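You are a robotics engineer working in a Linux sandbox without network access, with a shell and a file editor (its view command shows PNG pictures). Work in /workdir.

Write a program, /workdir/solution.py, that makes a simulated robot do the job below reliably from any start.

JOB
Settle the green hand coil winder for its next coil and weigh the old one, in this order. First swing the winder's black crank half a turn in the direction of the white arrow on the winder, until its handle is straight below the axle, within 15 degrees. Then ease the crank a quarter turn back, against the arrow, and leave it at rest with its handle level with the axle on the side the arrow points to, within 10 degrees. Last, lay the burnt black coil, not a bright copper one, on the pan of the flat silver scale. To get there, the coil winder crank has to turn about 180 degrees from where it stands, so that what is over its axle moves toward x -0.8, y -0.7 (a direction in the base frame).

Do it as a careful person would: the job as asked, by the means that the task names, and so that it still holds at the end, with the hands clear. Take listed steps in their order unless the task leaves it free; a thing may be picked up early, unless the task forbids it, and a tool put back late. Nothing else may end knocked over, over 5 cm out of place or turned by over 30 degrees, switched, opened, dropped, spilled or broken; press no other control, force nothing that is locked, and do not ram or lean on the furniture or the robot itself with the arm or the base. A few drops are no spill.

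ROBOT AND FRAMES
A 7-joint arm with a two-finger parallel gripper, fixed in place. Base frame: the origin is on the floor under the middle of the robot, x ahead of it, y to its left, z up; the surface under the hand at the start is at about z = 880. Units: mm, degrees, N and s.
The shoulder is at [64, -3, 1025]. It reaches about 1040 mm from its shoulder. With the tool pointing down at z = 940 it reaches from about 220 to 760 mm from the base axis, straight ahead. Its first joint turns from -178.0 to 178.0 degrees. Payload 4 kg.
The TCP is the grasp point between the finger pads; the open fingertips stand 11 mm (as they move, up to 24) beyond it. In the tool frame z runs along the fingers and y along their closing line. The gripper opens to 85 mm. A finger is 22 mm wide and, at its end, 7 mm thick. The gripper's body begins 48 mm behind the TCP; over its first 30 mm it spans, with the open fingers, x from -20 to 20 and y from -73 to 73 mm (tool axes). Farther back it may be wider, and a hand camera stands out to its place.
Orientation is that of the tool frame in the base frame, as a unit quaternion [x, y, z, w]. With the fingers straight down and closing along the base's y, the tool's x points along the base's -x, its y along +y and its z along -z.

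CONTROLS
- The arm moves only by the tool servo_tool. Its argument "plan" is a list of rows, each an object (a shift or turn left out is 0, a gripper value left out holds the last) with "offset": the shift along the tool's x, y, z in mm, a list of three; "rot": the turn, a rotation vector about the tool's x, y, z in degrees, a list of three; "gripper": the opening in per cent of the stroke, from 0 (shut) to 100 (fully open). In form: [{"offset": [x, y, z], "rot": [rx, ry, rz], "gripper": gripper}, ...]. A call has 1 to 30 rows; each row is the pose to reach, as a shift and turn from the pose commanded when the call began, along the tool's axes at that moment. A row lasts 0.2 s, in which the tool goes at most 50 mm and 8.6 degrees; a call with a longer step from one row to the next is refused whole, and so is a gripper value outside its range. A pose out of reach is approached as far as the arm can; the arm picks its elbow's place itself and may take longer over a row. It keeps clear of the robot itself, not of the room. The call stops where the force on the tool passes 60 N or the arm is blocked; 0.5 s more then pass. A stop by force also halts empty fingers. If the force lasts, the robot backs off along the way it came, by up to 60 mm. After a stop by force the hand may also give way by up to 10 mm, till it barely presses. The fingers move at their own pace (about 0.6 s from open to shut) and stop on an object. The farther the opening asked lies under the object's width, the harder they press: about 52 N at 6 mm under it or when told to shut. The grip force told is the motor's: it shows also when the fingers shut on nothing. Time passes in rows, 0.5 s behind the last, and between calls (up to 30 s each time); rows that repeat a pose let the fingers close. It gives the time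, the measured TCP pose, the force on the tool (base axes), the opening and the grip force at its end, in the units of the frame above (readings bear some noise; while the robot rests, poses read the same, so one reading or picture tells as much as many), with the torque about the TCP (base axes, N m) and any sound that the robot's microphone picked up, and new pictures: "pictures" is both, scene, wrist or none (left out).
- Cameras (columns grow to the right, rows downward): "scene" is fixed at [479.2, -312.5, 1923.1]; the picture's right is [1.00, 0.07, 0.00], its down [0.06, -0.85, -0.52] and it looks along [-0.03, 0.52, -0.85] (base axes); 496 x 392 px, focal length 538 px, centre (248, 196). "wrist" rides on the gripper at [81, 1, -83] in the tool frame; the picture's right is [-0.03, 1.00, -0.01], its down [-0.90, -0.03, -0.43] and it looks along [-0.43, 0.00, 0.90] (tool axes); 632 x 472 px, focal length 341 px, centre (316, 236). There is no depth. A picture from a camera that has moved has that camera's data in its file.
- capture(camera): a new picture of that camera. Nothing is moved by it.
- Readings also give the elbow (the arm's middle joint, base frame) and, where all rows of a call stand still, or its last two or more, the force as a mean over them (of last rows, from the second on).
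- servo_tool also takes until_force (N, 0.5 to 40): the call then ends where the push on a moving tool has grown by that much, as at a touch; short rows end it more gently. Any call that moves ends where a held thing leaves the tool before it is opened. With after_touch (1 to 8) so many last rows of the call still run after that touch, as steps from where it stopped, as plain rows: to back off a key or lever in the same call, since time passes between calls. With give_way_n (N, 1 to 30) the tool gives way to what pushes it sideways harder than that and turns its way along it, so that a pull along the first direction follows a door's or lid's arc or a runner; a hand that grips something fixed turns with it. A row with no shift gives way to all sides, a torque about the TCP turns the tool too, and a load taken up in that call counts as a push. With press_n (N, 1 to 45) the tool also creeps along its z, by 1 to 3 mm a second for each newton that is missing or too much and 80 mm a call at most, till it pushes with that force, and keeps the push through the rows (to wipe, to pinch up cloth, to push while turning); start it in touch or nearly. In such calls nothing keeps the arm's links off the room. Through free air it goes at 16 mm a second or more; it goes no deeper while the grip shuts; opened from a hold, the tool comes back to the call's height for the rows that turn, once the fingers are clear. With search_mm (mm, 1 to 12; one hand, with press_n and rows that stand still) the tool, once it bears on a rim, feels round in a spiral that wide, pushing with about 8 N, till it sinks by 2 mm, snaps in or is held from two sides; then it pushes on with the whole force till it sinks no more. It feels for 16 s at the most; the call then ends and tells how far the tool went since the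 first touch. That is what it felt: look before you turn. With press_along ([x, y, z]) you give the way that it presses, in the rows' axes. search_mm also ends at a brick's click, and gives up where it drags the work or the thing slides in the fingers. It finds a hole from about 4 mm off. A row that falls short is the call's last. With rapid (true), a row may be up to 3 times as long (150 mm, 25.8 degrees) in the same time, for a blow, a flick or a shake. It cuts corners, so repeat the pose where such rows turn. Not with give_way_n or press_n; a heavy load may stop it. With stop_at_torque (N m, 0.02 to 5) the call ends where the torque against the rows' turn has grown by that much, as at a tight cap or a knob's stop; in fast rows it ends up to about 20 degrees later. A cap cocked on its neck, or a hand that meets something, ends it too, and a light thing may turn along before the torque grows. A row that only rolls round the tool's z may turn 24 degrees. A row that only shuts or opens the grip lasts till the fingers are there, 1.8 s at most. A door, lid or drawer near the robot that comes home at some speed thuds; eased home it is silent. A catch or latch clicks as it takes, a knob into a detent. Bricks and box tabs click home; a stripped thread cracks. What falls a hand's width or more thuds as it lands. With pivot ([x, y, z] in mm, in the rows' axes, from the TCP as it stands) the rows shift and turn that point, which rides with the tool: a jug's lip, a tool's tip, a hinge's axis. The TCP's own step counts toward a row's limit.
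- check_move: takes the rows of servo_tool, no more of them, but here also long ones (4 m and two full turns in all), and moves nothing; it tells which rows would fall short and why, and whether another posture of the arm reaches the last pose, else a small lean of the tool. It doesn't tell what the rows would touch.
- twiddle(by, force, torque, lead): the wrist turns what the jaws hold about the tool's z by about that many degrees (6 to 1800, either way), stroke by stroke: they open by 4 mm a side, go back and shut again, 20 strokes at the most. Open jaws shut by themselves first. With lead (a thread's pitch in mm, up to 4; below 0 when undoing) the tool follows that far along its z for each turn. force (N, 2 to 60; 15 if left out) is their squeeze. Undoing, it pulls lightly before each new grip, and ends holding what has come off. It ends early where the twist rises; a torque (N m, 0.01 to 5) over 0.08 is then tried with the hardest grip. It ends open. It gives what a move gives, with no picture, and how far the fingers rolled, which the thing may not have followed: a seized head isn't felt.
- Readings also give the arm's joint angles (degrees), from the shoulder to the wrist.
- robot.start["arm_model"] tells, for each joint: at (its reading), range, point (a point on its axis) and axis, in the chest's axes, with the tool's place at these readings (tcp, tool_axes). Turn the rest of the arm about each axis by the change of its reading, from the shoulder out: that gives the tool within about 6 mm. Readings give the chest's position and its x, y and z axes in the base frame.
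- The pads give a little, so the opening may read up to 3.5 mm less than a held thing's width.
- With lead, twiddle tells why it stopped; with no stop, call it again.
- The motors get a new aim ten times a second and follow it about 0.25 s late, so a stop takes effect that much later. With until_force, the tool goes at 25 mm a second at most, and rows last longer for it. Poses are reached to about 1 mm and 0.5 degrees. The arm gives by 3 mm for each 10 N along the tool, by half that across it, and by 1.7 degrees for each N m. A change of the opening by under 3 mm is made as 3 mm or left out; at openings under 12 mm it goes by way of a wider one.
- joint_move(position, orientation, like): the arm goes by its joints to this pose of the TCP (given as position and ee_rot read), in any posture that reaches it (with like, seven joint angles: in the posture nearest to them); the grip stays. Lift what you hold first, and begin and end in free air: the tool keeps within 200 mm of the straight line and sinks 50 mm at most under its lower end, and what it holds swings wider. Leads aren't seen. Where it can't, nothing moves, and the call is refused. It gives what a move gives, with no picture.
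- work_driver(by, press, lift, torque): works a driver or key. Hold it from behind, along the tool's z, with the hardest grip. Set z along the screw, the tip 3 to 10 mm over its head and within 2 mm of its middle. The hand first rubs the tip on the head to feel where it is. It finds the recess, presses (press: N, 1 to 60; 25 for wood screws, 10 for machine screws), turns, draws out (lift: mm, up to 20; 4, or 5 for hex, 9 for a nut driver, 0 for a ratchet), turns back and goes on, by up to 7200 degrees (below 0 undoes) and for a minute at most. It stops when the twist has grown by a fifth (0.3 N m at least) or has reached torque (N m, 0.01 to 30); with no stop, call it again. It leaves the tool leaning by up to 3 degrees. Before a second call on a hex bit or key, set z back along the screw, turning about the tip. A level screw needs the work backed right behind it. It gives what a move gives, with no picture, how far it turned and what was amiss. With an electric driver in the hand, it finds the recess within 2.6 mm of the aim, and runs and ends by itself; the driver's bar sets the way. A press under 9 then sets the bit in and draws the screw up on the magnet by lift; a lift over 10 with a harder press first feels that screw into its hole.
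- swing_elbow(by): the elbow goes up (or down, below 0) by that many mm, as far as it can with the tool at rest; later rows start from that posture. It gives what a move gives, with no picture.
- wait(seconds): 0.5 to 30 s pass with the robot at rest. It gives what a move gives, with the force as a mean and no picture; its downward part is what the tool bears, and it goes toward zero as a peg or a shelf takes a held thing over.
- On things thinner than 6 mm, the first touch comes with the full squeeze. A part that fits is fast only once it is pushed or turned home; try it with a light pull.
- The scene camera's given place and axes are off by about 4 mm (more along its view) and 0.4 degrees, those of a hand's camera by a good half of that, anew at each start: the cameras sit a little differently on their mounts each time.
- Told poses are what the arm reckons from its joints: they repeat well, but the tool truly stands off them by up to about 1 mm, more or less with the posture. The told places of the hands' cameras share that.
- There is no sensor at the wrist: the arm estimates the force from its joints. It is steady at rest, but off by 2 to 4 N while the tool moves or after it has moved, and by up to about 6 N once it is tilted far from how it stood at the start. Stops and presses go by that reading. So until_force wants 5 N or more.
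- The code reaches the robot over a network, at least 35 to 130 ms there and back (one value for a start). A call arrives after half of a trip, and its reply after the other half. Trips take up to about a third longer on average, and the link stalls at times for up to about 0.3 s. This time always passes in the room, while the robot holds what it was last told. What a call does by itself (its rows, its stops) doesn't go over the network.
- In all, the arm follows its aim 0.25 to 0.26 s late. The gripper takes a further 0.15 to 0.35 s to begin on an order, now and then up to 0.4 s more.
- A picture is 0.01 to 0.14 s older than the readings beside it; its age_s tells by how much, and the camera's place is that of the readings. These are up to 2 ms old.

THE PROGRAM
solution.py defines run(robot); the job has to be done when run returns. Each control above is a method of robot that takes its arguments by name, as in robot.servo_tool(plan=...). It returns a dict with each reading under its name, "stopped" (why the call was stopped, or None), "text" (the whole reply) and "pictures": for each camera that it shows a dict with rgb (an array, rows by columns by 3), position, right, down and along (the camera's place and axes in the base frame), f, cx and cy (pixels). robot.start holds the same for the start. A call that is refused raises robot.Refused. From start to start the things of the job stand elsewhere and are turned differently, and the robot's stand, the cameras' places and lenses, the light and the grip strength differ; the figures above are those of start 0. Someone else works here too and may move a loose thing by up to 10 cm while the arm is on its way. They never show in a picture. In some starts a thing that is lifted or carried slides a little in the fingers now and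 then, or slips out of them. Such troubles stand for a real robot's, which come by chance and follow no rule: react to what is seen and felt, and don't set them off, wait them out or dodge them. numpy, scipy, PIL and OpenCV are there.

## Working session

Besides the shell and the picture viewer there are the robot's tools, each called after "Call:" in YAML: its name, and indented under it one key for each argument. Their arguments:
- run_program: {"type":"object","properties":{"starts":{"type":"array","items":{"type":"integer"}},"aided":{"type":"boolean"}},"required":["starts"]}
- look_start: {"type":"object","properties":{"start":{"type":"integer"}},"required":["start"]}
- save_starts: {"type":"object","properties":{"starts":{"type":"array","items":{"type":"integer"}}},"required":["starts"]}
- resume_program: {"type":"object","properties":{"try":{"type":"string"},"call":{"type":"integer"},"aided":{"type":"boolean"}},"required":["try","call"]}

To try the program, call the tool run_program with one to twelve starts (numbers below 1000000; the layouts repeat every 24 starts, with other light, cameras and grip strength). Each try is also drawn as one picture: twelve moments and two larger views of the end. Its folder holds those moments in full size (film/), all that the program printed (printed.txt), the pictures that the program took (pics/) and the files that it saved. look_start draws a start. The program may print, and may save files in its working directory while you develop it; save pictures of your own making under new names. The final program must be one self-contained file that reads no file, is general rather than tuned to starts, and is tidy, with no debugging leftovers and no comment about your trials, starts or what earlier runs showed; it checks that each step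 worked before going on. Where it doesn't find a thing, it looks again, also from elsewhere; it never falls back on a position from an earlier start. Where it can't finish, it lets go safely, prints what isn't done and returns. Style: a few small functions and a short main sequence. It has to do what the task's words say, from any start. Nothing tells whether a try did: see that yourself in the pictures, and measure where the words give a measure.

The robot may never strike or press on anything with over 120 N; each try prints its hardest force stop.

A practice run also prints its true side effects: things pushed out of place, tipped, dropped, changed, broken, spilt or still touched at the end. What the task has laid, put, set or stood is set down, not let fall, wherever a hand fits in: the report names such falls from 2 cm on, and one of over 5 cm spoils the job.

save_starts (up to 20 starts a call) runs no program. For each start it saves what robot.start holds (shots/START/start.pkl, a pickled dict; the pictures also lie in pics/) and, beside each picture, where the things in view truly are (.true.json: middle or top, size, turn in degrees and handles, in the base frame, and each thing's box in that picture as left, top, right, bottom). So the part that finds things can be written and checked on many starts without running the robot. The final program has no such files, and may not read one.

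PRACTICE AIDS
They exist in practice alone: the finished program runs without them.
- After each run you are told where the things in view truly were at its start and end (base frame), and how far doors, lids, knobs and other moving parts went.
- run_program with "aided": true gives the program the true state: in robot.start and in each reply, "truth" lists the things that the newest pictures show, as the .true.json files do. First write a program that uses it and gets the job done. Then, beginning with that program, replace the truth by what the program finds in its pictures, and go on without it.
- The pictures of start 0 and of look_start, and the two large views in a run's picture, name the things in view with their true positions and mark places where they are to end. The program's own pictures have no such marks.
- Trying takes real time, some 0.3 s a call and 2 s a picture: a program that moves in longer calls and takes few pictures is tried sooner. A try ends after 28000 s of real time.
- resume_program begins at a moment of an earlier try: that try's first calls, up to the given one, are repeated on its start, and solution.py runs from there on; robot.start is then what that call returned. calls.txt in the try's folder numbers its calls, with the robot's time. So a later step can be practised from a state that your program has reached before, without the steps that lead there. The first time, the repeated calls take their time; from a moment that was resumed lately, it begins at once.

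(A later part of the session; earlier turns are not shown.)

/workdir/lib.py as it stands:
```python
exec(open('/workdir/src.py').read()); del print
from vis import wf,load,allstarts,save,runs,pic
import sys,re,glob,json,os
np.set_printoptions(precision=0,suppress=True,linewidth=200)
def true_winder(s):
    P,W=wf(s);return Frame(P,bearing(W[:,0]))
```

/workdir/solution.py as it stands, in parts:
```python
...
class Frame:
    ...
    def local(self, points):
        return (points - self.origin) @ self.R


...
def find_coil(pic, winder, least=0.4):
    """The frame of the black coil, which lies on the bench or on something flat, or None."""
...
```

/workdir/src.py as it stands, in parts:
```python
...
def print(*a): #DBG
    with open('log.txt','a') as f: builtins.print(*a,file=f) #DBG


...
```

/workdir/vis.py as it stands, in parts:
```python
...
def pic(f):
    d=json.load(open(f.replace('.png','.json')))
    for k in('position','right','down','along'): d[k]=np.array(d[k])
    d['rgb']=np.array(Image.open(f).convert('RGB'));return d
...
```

Call:
run_program:
  starts: [48012,48013,48014,48015,48016,48017,48018,48019,48020,48021,48022,48023]

```text
start 48012: the program ran to its end; ended at 218 s after 121 calls; force stops 0; side effects: none; picture: runs/049_start48012/film.png
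truly, at the start (base frame, mm): coil winder crank middle [523.0, 75.0, 1058.0], turned to 0.0 degrees (shut 0.0, open 360.0); burnt black coil middle [770.0, 275.0, 887.0], turned 17.0 degrees; wire scale pan top [581.0, -422.0, 900.0], turned -83.0 degrees
truly, at the end (base frame, mm): coil winder crank middle [517.0, 75.0, 1052.0], turned to 89.8 degrees (shut 0.0, open 360.0); burnt black coil middle [580.0, -422.0, 905.0], turned 16.0 degrees; wire scale pan top [581.0, -422.0, 900.0], turned -83.0 degrees; winder wire reel middle [760.0, 120.0, 982.0], turned to 89.8 degrees (shut 0.0, open 360.0)
truly, parts that move: coil winder crank turns from 0 (shut) to 360 (open) degrees: 0 at the start, -2.3 to 183.1 on the way, 89.8 at the end; winder wire reel turns from 0 (shut) to 360 (open) degrees: 0 at the start, -2.3 to 183.1 on the way, 89.8 at the end; turn counter hand turns from 0 (shut) to 360 (open) degrees: 0 at the start, 0 to 1.8 on the way, 0.9 at the end; wire scale tare button slides from 0 (shut) to 2 (open) mm: -0 at the start, -0 to -0 on the way, -0 at the end; left side bench drawer slides from 0 (shut) to 415 (open) mm: 0 at the start, 0 to 0 on the way, 0 at the end
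Attempt broken off: the coil has moved.

start 48013: the program ran to its end; ended at 178 s after 100 calls; force stops 0; side effects: none; picture: runs/049_start48013/film.png
truly, at the start (base frame, mm): coil winder crank middle [219.0, 319.0, 1055.0], turned to 0.0 degrees (shut 0.0, open 360.0); burnt black coil middle [373.0, 742.0, 884.0], turned -133.0 degrees; wire scale pan top [670.0, 45.0, 897.0], turned -60.0 degrees; turn counter hand middle [251.0, 217.0, 1092.0], turned to 0.0 degrees (shut 0.0, open 360.0); wire scale tare button middle [607.0, -55.0, 898.0], slid to -0.0 (shut 0.0, open 2.0); wire scale middle [655.0, 36.0, 888.0], turned -60.0 degrees
truly, at the end (base frame, mm): coil winder crank middle [214.0, 315.0, 1049.0], turned to 89.9 degrees (shut 0.0, open 360.0); burnt black coil middle [670.0, 45.0, 902.0], turned -151.0 degrees; wire scale pan top [670.0, 45.0, 897.0], turned -60.0 degrees; winder wire reel middle [383.0, 496.0, 979.0], turned to 89.9 degrees (shut 0.0, open 360.0)
truly, parts that move: coil winder crank turns from 0 (shut) to 360 (open) degrees: 0 at the start, -0.3 to 179.8 on the way, 89.9 at the end; turn counter hand turns from 0 (shut) to 360 (open) degrees: 0 at the start, 0 to 1.8 on the way, 0.9 at the end; wire scale tare button slides from 0 (shut) to 2 (open) mm: -0 at the start, -0 to -0 on the way, -0 at the end; winder wire reel turns from 0 (shut) to 360 (open) degrees: 0 at the start, -0.3 to 179.8 on the way, 89.9 at the end

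start 48014: the program ran to its end; ended at 222 s after 111 calls; force stops 0; side effects: none; picture: runs/049_start48014/film.png
truly, at the start (base frame, mm): coil winder crank middle [550.0, 101.0, 1050.0], turned to 0.0 degrees (shut 0.0, open 360.0); burnt black coil middle [870.0, -130.0, 879.0], turned -169.0 degrees; wire scale pan top [309.0, -358.0, 892.0], turned -144.0 degrees; turn counter hand middle [453.0, 59.0, 1087.0], turned to 0.0 degrees (shut 0.0, open 360.0)
truly, at the end (base frame, mm): coil winder crank middle [546.0, 106.0, 1044.0], turned to 89.5 degrees (shut 0.0, open 360.0); burnt black coil middle [310.0, -355.0, 897.0], turned 147.0 degrees; wire scale pan top [309.0, -358.0, 892.0], turned -144.0 degrees; turn counter hand middle [452.0, 59.0, 1087.0], turned to 0.9 degrees (shut 0.0, open 360.0); winder wire reel middle [743.0, -44.0, 974.0], turned to 89.5 degrees (shut 0.0, open 360.0)
truly, parts that move: coil winder crank turns from 0 (shut) to 360 (open) degrees: 0 at the start, 0 to 179.4 on the way, 89.5 at the end; turn counter hand turns from 0 (shut) to 360 (open) degrees: 0 at the start, 0 to 1.8 on the way, 0.9 at the end; winder wire reel turns from 0 (shut) to 360 (open) degrees: 0 at the start, 0 to 179.4 on the way, 89.5 at the end; wire scale tare button slides from 0 (shut) to 2 (open) mm: -0 at the start, -0 to -0 on the way, -0 at the end; right side bench drawer slides from 0 (shut) to 415 (open) mm: 0 at the start, 0 to 0 on the way, 0 at the end; baking oven door turns from 0 (shut) to 110 (open) degrees: 0 at the start, 0 to 0 on the way, 0 at the end
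Attempt broken off: the load slipped out of the fingers.

start 48015: the program ran to its end; ended at 216 s after 116 calls; force stops 0; side effects: none; picture: runs/049_start48015/film.png
truly, at the start (base frame, mm): coil winder crank middle [142.0, 412.0, 1055.0], turned to 0.0 degrees (shut 0.0, open 360.0); burnt black coil middle [272.0, 758.0, 884.0], turned 76.0 degrees; wire scale pan top [505.0, 62.0, 897.0], turned -45.0 degrees; turn counter hand middle [178.0, 312.0, 1092.0], turned to 0.0 degrees (shut 0.0, open 360.0); winder wire reel middle [300.0, 594.0, 979.0], turned to 0.0 degrees (shut 0.0, open 360.0); wire scale middle [492.0, 49.0, 888.0], turned -45.0 degrees
truly, at the end (base frame, mm): coil winder crank middle [138.0, 408.0, 1049.0], turned to 89.4 degrees (shut 0.0, open 360.0); burnt black coil middle [505.0, 63.0, 902.0], turned 53.0 degrees; wire scale pan top [505.0, 62.0, 897.0], turned -45.0 degrees; winder wire reel middle [300.0, 594.0, 979.0], turned to 89.4 degrees (shut 0.0, open 360.0)
truly, parts that move: coil winder crank turns from 0 (shut) to 360 (open) degrees: 0 at the start, 0 to 179.3 on the way, 89.4 at the end; turn counter hand turns from 0 (shut) to 360 (open) degrees: 0 at the start, 0 to 1.8 on the way, 0.9 at the end; winder wire reel turns from 0 (shut) to 360 (open) degrees: 0 at the start, 0 to 179.3 on the way, 89.4 at the end; wire scale tare button slides from 0 (shut) to 2 (open) mm: -0 at the start, -0 to -0 on the way, -0 at the end; left side bench drawer slides from 0 (shut) to 415 (open) mm: 0 at the start, 0 to 0 on the way, 0 at the end; right side bench drawer slides from 0 (shut) to 415 (open) mm: 0 at the start, 0 to 0 on the way, 0 at the end

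start 48016: the program ran to its end; ended at 218 s after 115 calls; force stops 0; side effects: none; picture: runs/049_start48016/film.png
truly, at the start (base frame, mm): coil winder crank middle [393.0, 204.0, 1061.0], turned to 0.0 degrees (shut 0.0, open 360.0); burnt black coil middle [736.0, 355.0, 890.0], turned 153.0 degrees; wire scale pan top [522.0, -293.0, 903.0], turned -98.0 degrees; turn counter hand middle [354.0, 105.0, 1098.0], turned to 0.0 degrees (shut 0.0, open 360.0); winder wire reel middle [631.0, 237.0, 985.0], turned to 0.0 degrees (shut 0.0, open 360.0)
truly, at the end (base frame, mm): coil winder crank middle [386.0, 204.0, 1055.0], turned to 91.6 degrees (shut 0.0, open 360.0); burnt black coil middle [525.0, -292.0, 908.0], turned 93.0 degrees; wire scale pan top [522.0, -293.0, 903.0], turned -98.0 degrees; winder wire reel middle [631.0, 237.0, 985.0], turned to 91.6 degrees (shut 0.0, open 360.0)
truly, parts that move: coil winder crank turns from 0 (shut) to 360 (open) degrees: 0 at the start, 0 to 178 on the way, 91.6 at the end; turn counter hand turns from 0 (shut) to 360 (open) degrees: 0 at the start, 0 to 1.8 on the way, 0.9 at the end; winder wire reel turns from 0 (shut) to 360 (open) degrees: 0 at the start, 0 to 178 on the way, 91.6 at the end; wire scale tare button slides from 0 (shut) to 2 (open) mm: -0 at the start, -0 to -0 on the way, -0 at the end
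Attempt broken off: the load slipped out of the fingers.

start 48017: the program ran to its end; ended at 164 s after 95 calls; force stops 0; side effects: none; picture: runs/049_start48017/film.png
truly, at the start (base frame, mm): coil winder crank middle [351.0, -258.0, 1056.0], turned to 0.0 degrees (shut 0.0, open 360.0); burnt black coil middle [695.0, -286.0, 885.0], turned 98.0 degrees; wire scale pan top [136.0, -723.0, 897.0], turned -140.0 degrees; turn counter hand middle [256.0, -307.0, 1093.0], turned to 0.0 degrees (shut 0.0, open 360.0); winder wire reel middle [551.0, -393.0, 980.0], turned to 0.0 degrees (shut 0.0, open 360.0); varnish brush middle [566.0, -162.0, 888.0], turned 173.0 degrees
truly, at the end (base frame, mm): coil winder crank middle [346.0, -254.0, 1049.0], turned to 91.1 degrees (shut 0.0, open 360.0); burnt black coil middle [136.0, -722.0, 903.0], turned 50.0 degrees; wire scale pan top [136.0, -723.0, 897.0], turned -140.0 degrees; winder wire reel middle [551.0, -393.0, 980.0], turned to 91.1 degrees (shut 0.0, open 360.0)
truly, parts that move: coil winder crank turns from 0 (shut) to 360 (open) degrees: 0 at the start, -0.5 to 179.6 on the way, 91.1 at the end; turn counter hand turns from 0 (shut) to 360 (open) degrees: 0 at the start, 0 to 1.8 on the way, 0.9 at the end; winder wire reel turns from 0 (shut) to 360 (open) degrees: 0 at the start, -0.5 to 179.6 on the way, 91.1 at the end; wire scale tare button slides from 0 (shut) to 2 (open) mm: -0 at the start, -0 to -0 on the way, -0 at the end; left side bench drawer slides from 0 (shut) to 415 (open) mm: 0 at the start, 0 to 0 on the way, 0 at the end

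start 48018: the program ran to its end; ended at 183 s after 97 calls; force stops 0; side effects: none; picture: runs/049_start48018/film.png
truly, at the start (base frame, mm): coil winder crank middle [330.0, 258.0, 1065.0], turned to 0.0 degrees (shut 0.0, open 360.0); burnt black coil middle [726.0, 375.0, 894.0], turned -113.0 degrees; wire scale pan top [313.0, -151.0, 907.0], turned -115.0 degrees; turn counter hand middle [276.0, 167.0, 1102.0], turned to 0.0 degrees (shut 0.0, open 360.0); winder wire reel middle [571.0, 252.0, 989.0], turned to 0.0 degrees (shut 0.0, open 360.0)
truly, at the end (base frame, mm): coil winder crank middle [324.0, 259.0, 1059.0], turned to 90.1 degrees (shut 0.0, open 360.0); burnt black coil middle [313.0, -148.0, 912.0], turned 124.0 degrees; wire scale pan top [313.0, -152.0, 907.0], turned -115.0 degrees; turn counter hand middle [276.0, 167.0, 1102.0], turned to 0.9 degrees (shut 0.0, open 360.0); winder wire reel middle [571.0, 252.0, 989.0], turned to 90.1 degrees (shut 0.0, open 360.0); wire scale middle [297.0, -144.0, 898.0], turned -115.0 degrees; wire scale tare button middle [196.0, -158.0, 908.0], slid to -0.0 (shut 0.0, open 2.0)
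truly, parts that move: coil winder crank turns from 0 (shut) to 360 (open) degrees: 0 at the start, -1.1 to 181.9 on the way, 90.1 at the end; turn counter hand turns from 0 (shut) to 360 (open) degrees: 0 at the start, 0 to 1.8 on the way, 0.9 at the end; winder wire reel turns from 0 (shut) to 360 (open) degrees: 0 at the start, -1.1 to 181.9 on the way, 90.1 at the end; wire scale tare button slides from 0 (shut) to 2 (open) mm: -0 at the start, -0 to -0 on the way, -0 at the end

start 48019: the program ran to its end; ended at 181 s after 94 calls; force stops 0; side effects: none; picture: runs/049_start48019/film.png
truly, at the start (base frame, mm): coil winder crank middle [325.0, 637.0, 1052.0], turned to 0.0 degrees (shut 0.0, open 360.0); burnt black coil middle [186.0, 736.0, 881.0], turned -10.0 degrees; wire scale pan top [685.0, 413.0, 894.0], turned -39.0 degrees; turn counter hand middle [372.0, 541.0, 1089.0], turned to 0.0 degrees (shut 0.0, open 360.0)
truly, at the end (base frame, mm): coil winder crank middle [321.0, 632.0, 1046.0], turned to 92.6 degrees (shut 0.0, open 360.0); burnt black coil middle [685.0, 412.0, 899.0], turned -51.0 degrees; wire scale pan top [685.0, 413.0, 894.0], turned -39.0 degrees; turn counter hand middle [372.0, 541.0, 1089.0], turned to 0.9 degrees (shut 0.0, open 360.0); winder wire reel middle [460.0, 836.0, 976.0], turned to 92.6 degrees (shut 0.0, open 360.0); wire scale middle [674.0, 399.0, 885.0], turned -39.0 degrees
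truly, parts that move: coil winder crank turns from 0 (shut) to 360 (open) degrees: 0 at the start, 0 to 177.4 on the way, 92.6 at the end; turn counter hand turns from 0 (shut) to 360 (open) degrees: 0 at the start, 0 to 1.8 on the way, 0.9 at the end; winder wire reel turns from 0 (shut) to 360 (open) degrees: 0 at the start, 0 to 177.4 on the way, 92.6 at the end; wire scale tare button slides from 0 (shut) to 2 (open) mm: -0 at the start, -0 to -0 on the way, -0 at the end; vice jaw slides from 0 (shut) to 80 (open) mm: -0 at the start, -0 to -0 on the way, -0 at the end

start 48020: the program ran to its end; ended at 204 s after 115 calls; force stops 0; side effects: none; picture: runs/049_start48020/film.png
truly, at the start (base frame, mm): coil winder crank middle [367.0, -250.0, 1057.0], turned to 0.0 degrees (shut 0.0, open 360.0); burnt black coil middle [725.0, -381.0, 886.0], turned 3.0 degrees; wire scale pan top [83.0, -696.0, 898.0], turned -129.0 degrees; turn counter hand middle [264.0, -279.0, 1094.0], turned to 0.0 degrees (shut 0.0, open 360.0); varnish brush middle [569.0, -144.0, 889.0], turned 117.0 degrees; winder wire reel middle [537.0, -421.0, 980.0], turned to 0.0 degrees (shut 0.0, open 360.0)
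truly, at the end (base frame, mm): coil winder crank middle [363.0, -245.0, 1051.0], turned to 86.9 degrees (shut 0.0, open 360.0); burnt black coil middle [84.0, -694.0, 904.0], turned -73.0 degrees; wire scale pan top [83.0, -696.0, 898.0], turned -129.0 degrees; winder wire reel middle [537.0, -421.0, 980.0], turned to 86.9 degrees (shut 0.0, open 360.0)
truly, parts that move: coil winder crank turns from 0 (shut) to 360 (open) degrees: 0 at the start, -2.5 to 187.7 on the way, 86.9 at the end; turn counter hand turns from 0 (shut) to 360 (open) degrees: 0 at the start, 0 to 1.9 on the way, 0.9 at the end; winder wire reel turns from 0 (shut) to 360 (open) degrees: 0 at the start, -2.5 to 187.7 on the way, 86.9 at the end; wire scale tare button slides from 0 (shut) to 2 (open) mm: -0 at the start, -0 to -0 on the way, -0 at the end; socket switch turns from -7 (shut) to 7 (open) degrees: -7 at the start, -7 to -7 on the way, -7 at the end; second socket switch turns from -7 (shut) to 7 (open) degrees: 7 at the start, 7 to 7 on the way, 7 at the end

start 48021: the program ran to its end; ended at 198 s after 114 calls; force stops 0; side effects: none; picture: runs/049_start48021/film.png
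truly, at the start (base frame, mm): coil winder crank middle [214.0, 391.0, 1061.0], turned to 0.0 degrees (shut 0.0, open 360.0); burnt black coil middle [282.0, 727.0, 890.0], turned 165.0 degrees; wire scale pan top [626.0, 57.0, 903.0], turned -56.0 degrees; wire scale middle [611.0, 47.0, 894.0], turned -56.0 degrees
truly, at the end (base frame, mm): coil winder crank middle [209.0, 386.0, 1055.0], turned to 91.5 degrees (shut 0.0, open 360.0); burnt black coil middle [626.0, 54.0, 908.0], turned 105.0 degrees; wire scale pan top [626.0, 57.0, 903.0], turned -56.0 degrees; winder wire reel middle [361.0, 581.0, 985.0], turned to 91.5 degrees (shut 0.0, open 360.0)
truly, parts that move: coil winder crank turns from 0 (shut) to 360 (open) degrees: 0 at the start, 0 to 179.7 on the way, 91.5 at the end; winder wire reel turns from 0 (shut) to 360 (open) degrees: 0 at the start, 0 to 179.7 on the way, 91.5 at the end; turn counter hand turns from 0 (shut) to 360 (open) degrees: 0 at the start, 0 to 1.8 on the way, 0.9 at the end; wire scale tare button slides from 0 (shut) to 2 (open) mm: -0 at the start, -0 to -0 on the way, -0 at the end; socket switch turns from -7 (shut) to 7 (open) degrees: -7 at the start, -7 to -7 on the way, -7 at the end; second socket switch turns from -7 (shut) to 7 (open) degrees: 7 at the start, 7 to 7 on the way, 7 at the end; baking oven door turns from 0 (shut) to 110 (open) degrees: 0 at the start, 0 to 0 on the way, 0 at the end

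start 48022: the program ran to its end; ended at 221 s after 115 calls; force stops 0; side effects: none; picture: runs/049_start48022/film.png
truly, at the start (base frame, mm): coil winder crank middle [476.0, 208.0, 1057.0], turned to 0.0 degrees (shut 0.0, open 360.0); burnt black coil middle [867.0, 521.0, 886.0], turned -21.0 degrees; wire scale pan top [618.0, -287.0, 899.0], turned -67.0 degrees; turn counter hand middle [442.0, 107.0, 1094.0], turned to 0.0 degrees (shut 0.0, open 360.0)
truly, at the end (base frame, mm): coil winder crank middle [470.0, 208.0, 1051.0], turned to 89.9 degrees (shut 0.0, open 360.0); burnt black coil middle [614.0, -286.0, 904.0], turned -72.0 degrees; wire scale pan top [618.0, -287.0, 899.0], turned -67.0 degrees; winder wire reel middle [713.0, 253.0, 981.0], turned to 89.9 degrees (shut 0.0, open 360.0)
truly, parts that move: coil winder crank turns from 0 (shut) to 360 (open) degrees: 0 at the start, -0.4 to 181.7 on the way, 89.9 at the end; turn counter hand turns from 0 (shut) to 360 (open) degrees: 0 at the start, 0 to 1.8 on the way, 0.9 at the end; winder wire reel turns from 0 (shut) to 360 (open) degrees: 0 at the start, -0.4 to 181.7 on the way, 89.9 at the end; wire scale tare button slides from 0 (shut) to 2 (open) mm: -0 at the start, -0 to -0 on the way, -0 at the end

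start 48023: the program ran to its end; ended at 202 s after 108 calls; force stops 0; side effects: none; picture: runs/049_start48023/film.png
truly, at the start (base frame, mm): coil winder crank middle [647.0, 67.0, 1057.0], turned to 0.0 degrees (shut 0.0, open 360.0); burnt black coil middle [790.0, 243.0, 886.0], turned -98.0 degrees; wire scale pan top [695.0, -419.0, 898.0], turned -90.0 degrees; turn counter hand middle [612.0, -34.0, 1094.0], turned to 0.0 degrees (shut 0.0, open 360.0)
truly, at the end (base frame, mm): coil winder crank middle [641.0, 66.0, 1050.0], turned to 89.8 degrees (shut 0.0, open 360.0); burnt black coil middle [695.0, -415.0, 904.0], turned -138.0 degrees; wire scale pan top [695.0, -419.0, 898.0], turned -90.0 degrees; turn counter hand middle [612.0, -34.0, 1094.0], turned to 0.9 degrees (shut 0.0, open 360.0); winder wire reel middle [885.0, 109.0, 980.0], turned to 89.8 degrees (shut 0.0, open 360.0)
truly, parts that move: coil winder crank turns from 0 (shut) to 360 (open) degrees: 0 at the start, -0.8 to 182.9 on the way, 89.8 at the end; turn counter hand turns from 0 (shut) to 360 (open) degrees: 0 at the start, 0 to 1.8 on the way, 0.9 at the end; winder wire reel turns from 0 (shut) to 360 (open) degrees: 0 at the start, -0.8 to 182.9 on the way, 89.8 at the end; wire scale tare button slides from 0 (shut) to 2 (open) mm: -0 at the start, -0 to -0 on the way, -0 at the end
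Attempt broken off: the coil has moved.
```

View /workdir/runs/048_start48002/film.png

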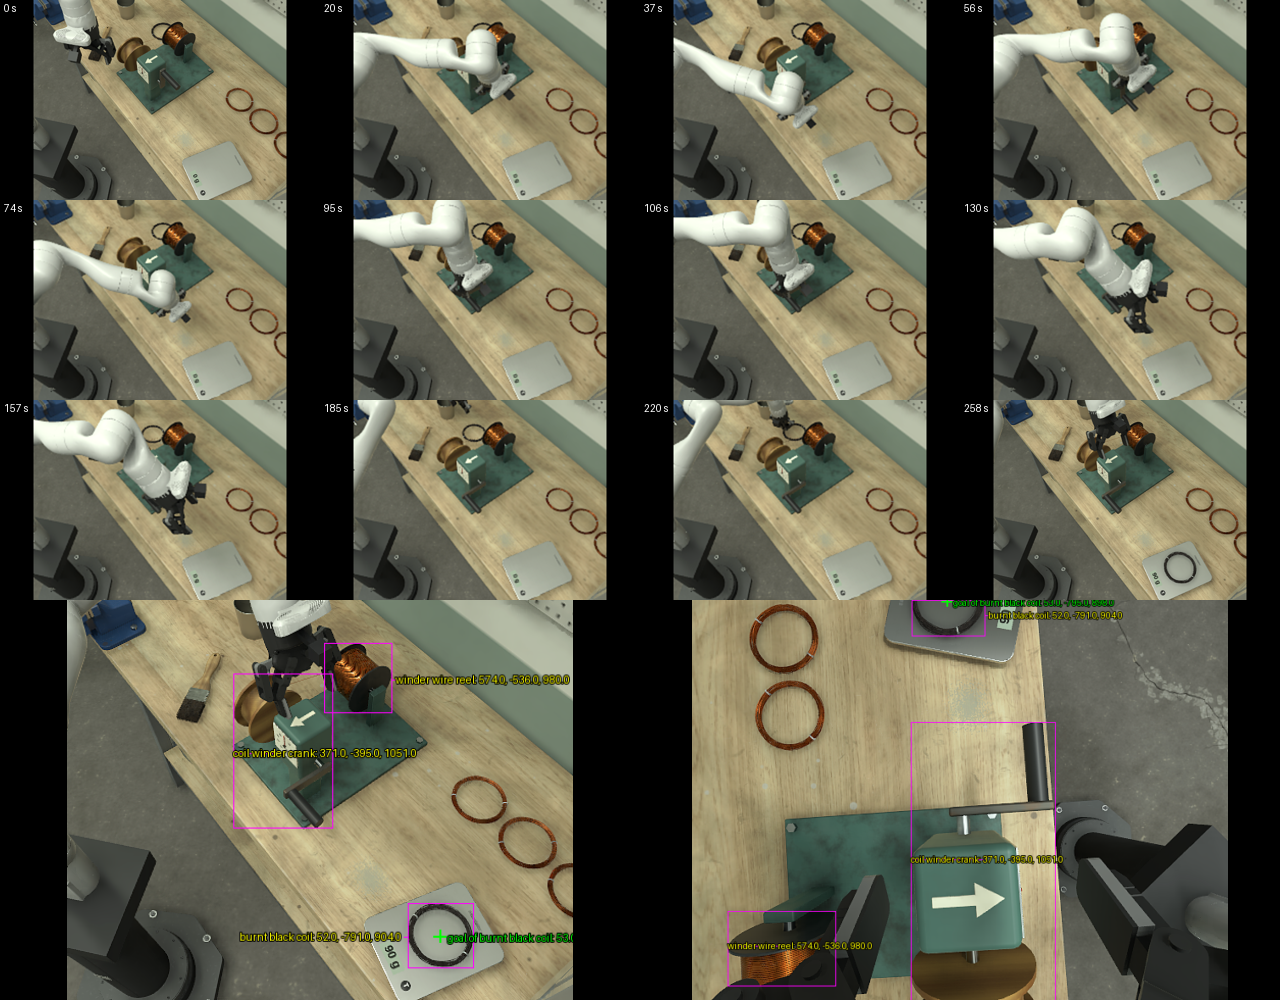

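```bash
cd /workdir && md5sum solution.py runs/048_start48000/solution.py runs/049_start48023/solution.py; grep -c slipped runs/04[89]*/printed.txt | grep -v ':0' | sed 's/.*start//'; python3 - <<'E'
from lib import *
import lib
lib.print=lambda *a:0
w=true_winder(48015);o=[]
for f in sorted(glob.glob('runs/049_start48015/pics/*wrist.png'))[10:]:
    p=pic(f);c=find_coil(p,w)
    if c: o.append('%s:%s'%(f[-13:-10],w.local(c.origin)[:2].round().astype(int).tolist()))
print(*o)
E
```

```text
ee3d657871fe927fa7cdb6be6e3a2d24  solution.py
ee3d657871fe927fa7cdb6be6e3a2d24  runs/048_start48000/solution.py
ee3d657871fe927fa7cdb6be6e3a2d24  runs/049_start48023/solution.py
48002/printed.txt:1
48007/printed.txt:1
48009/printed.txt:2
48011/printed.txt:1
48014/printed.txt:1
48016/printed.txt:1
090:[-256, 338] 095:[-256, 336] 111:[434, 42] 113:[432, 42] 117:[432, 42] 121:[434, 44] 131:[408, 20] 135:[408, 20]
```

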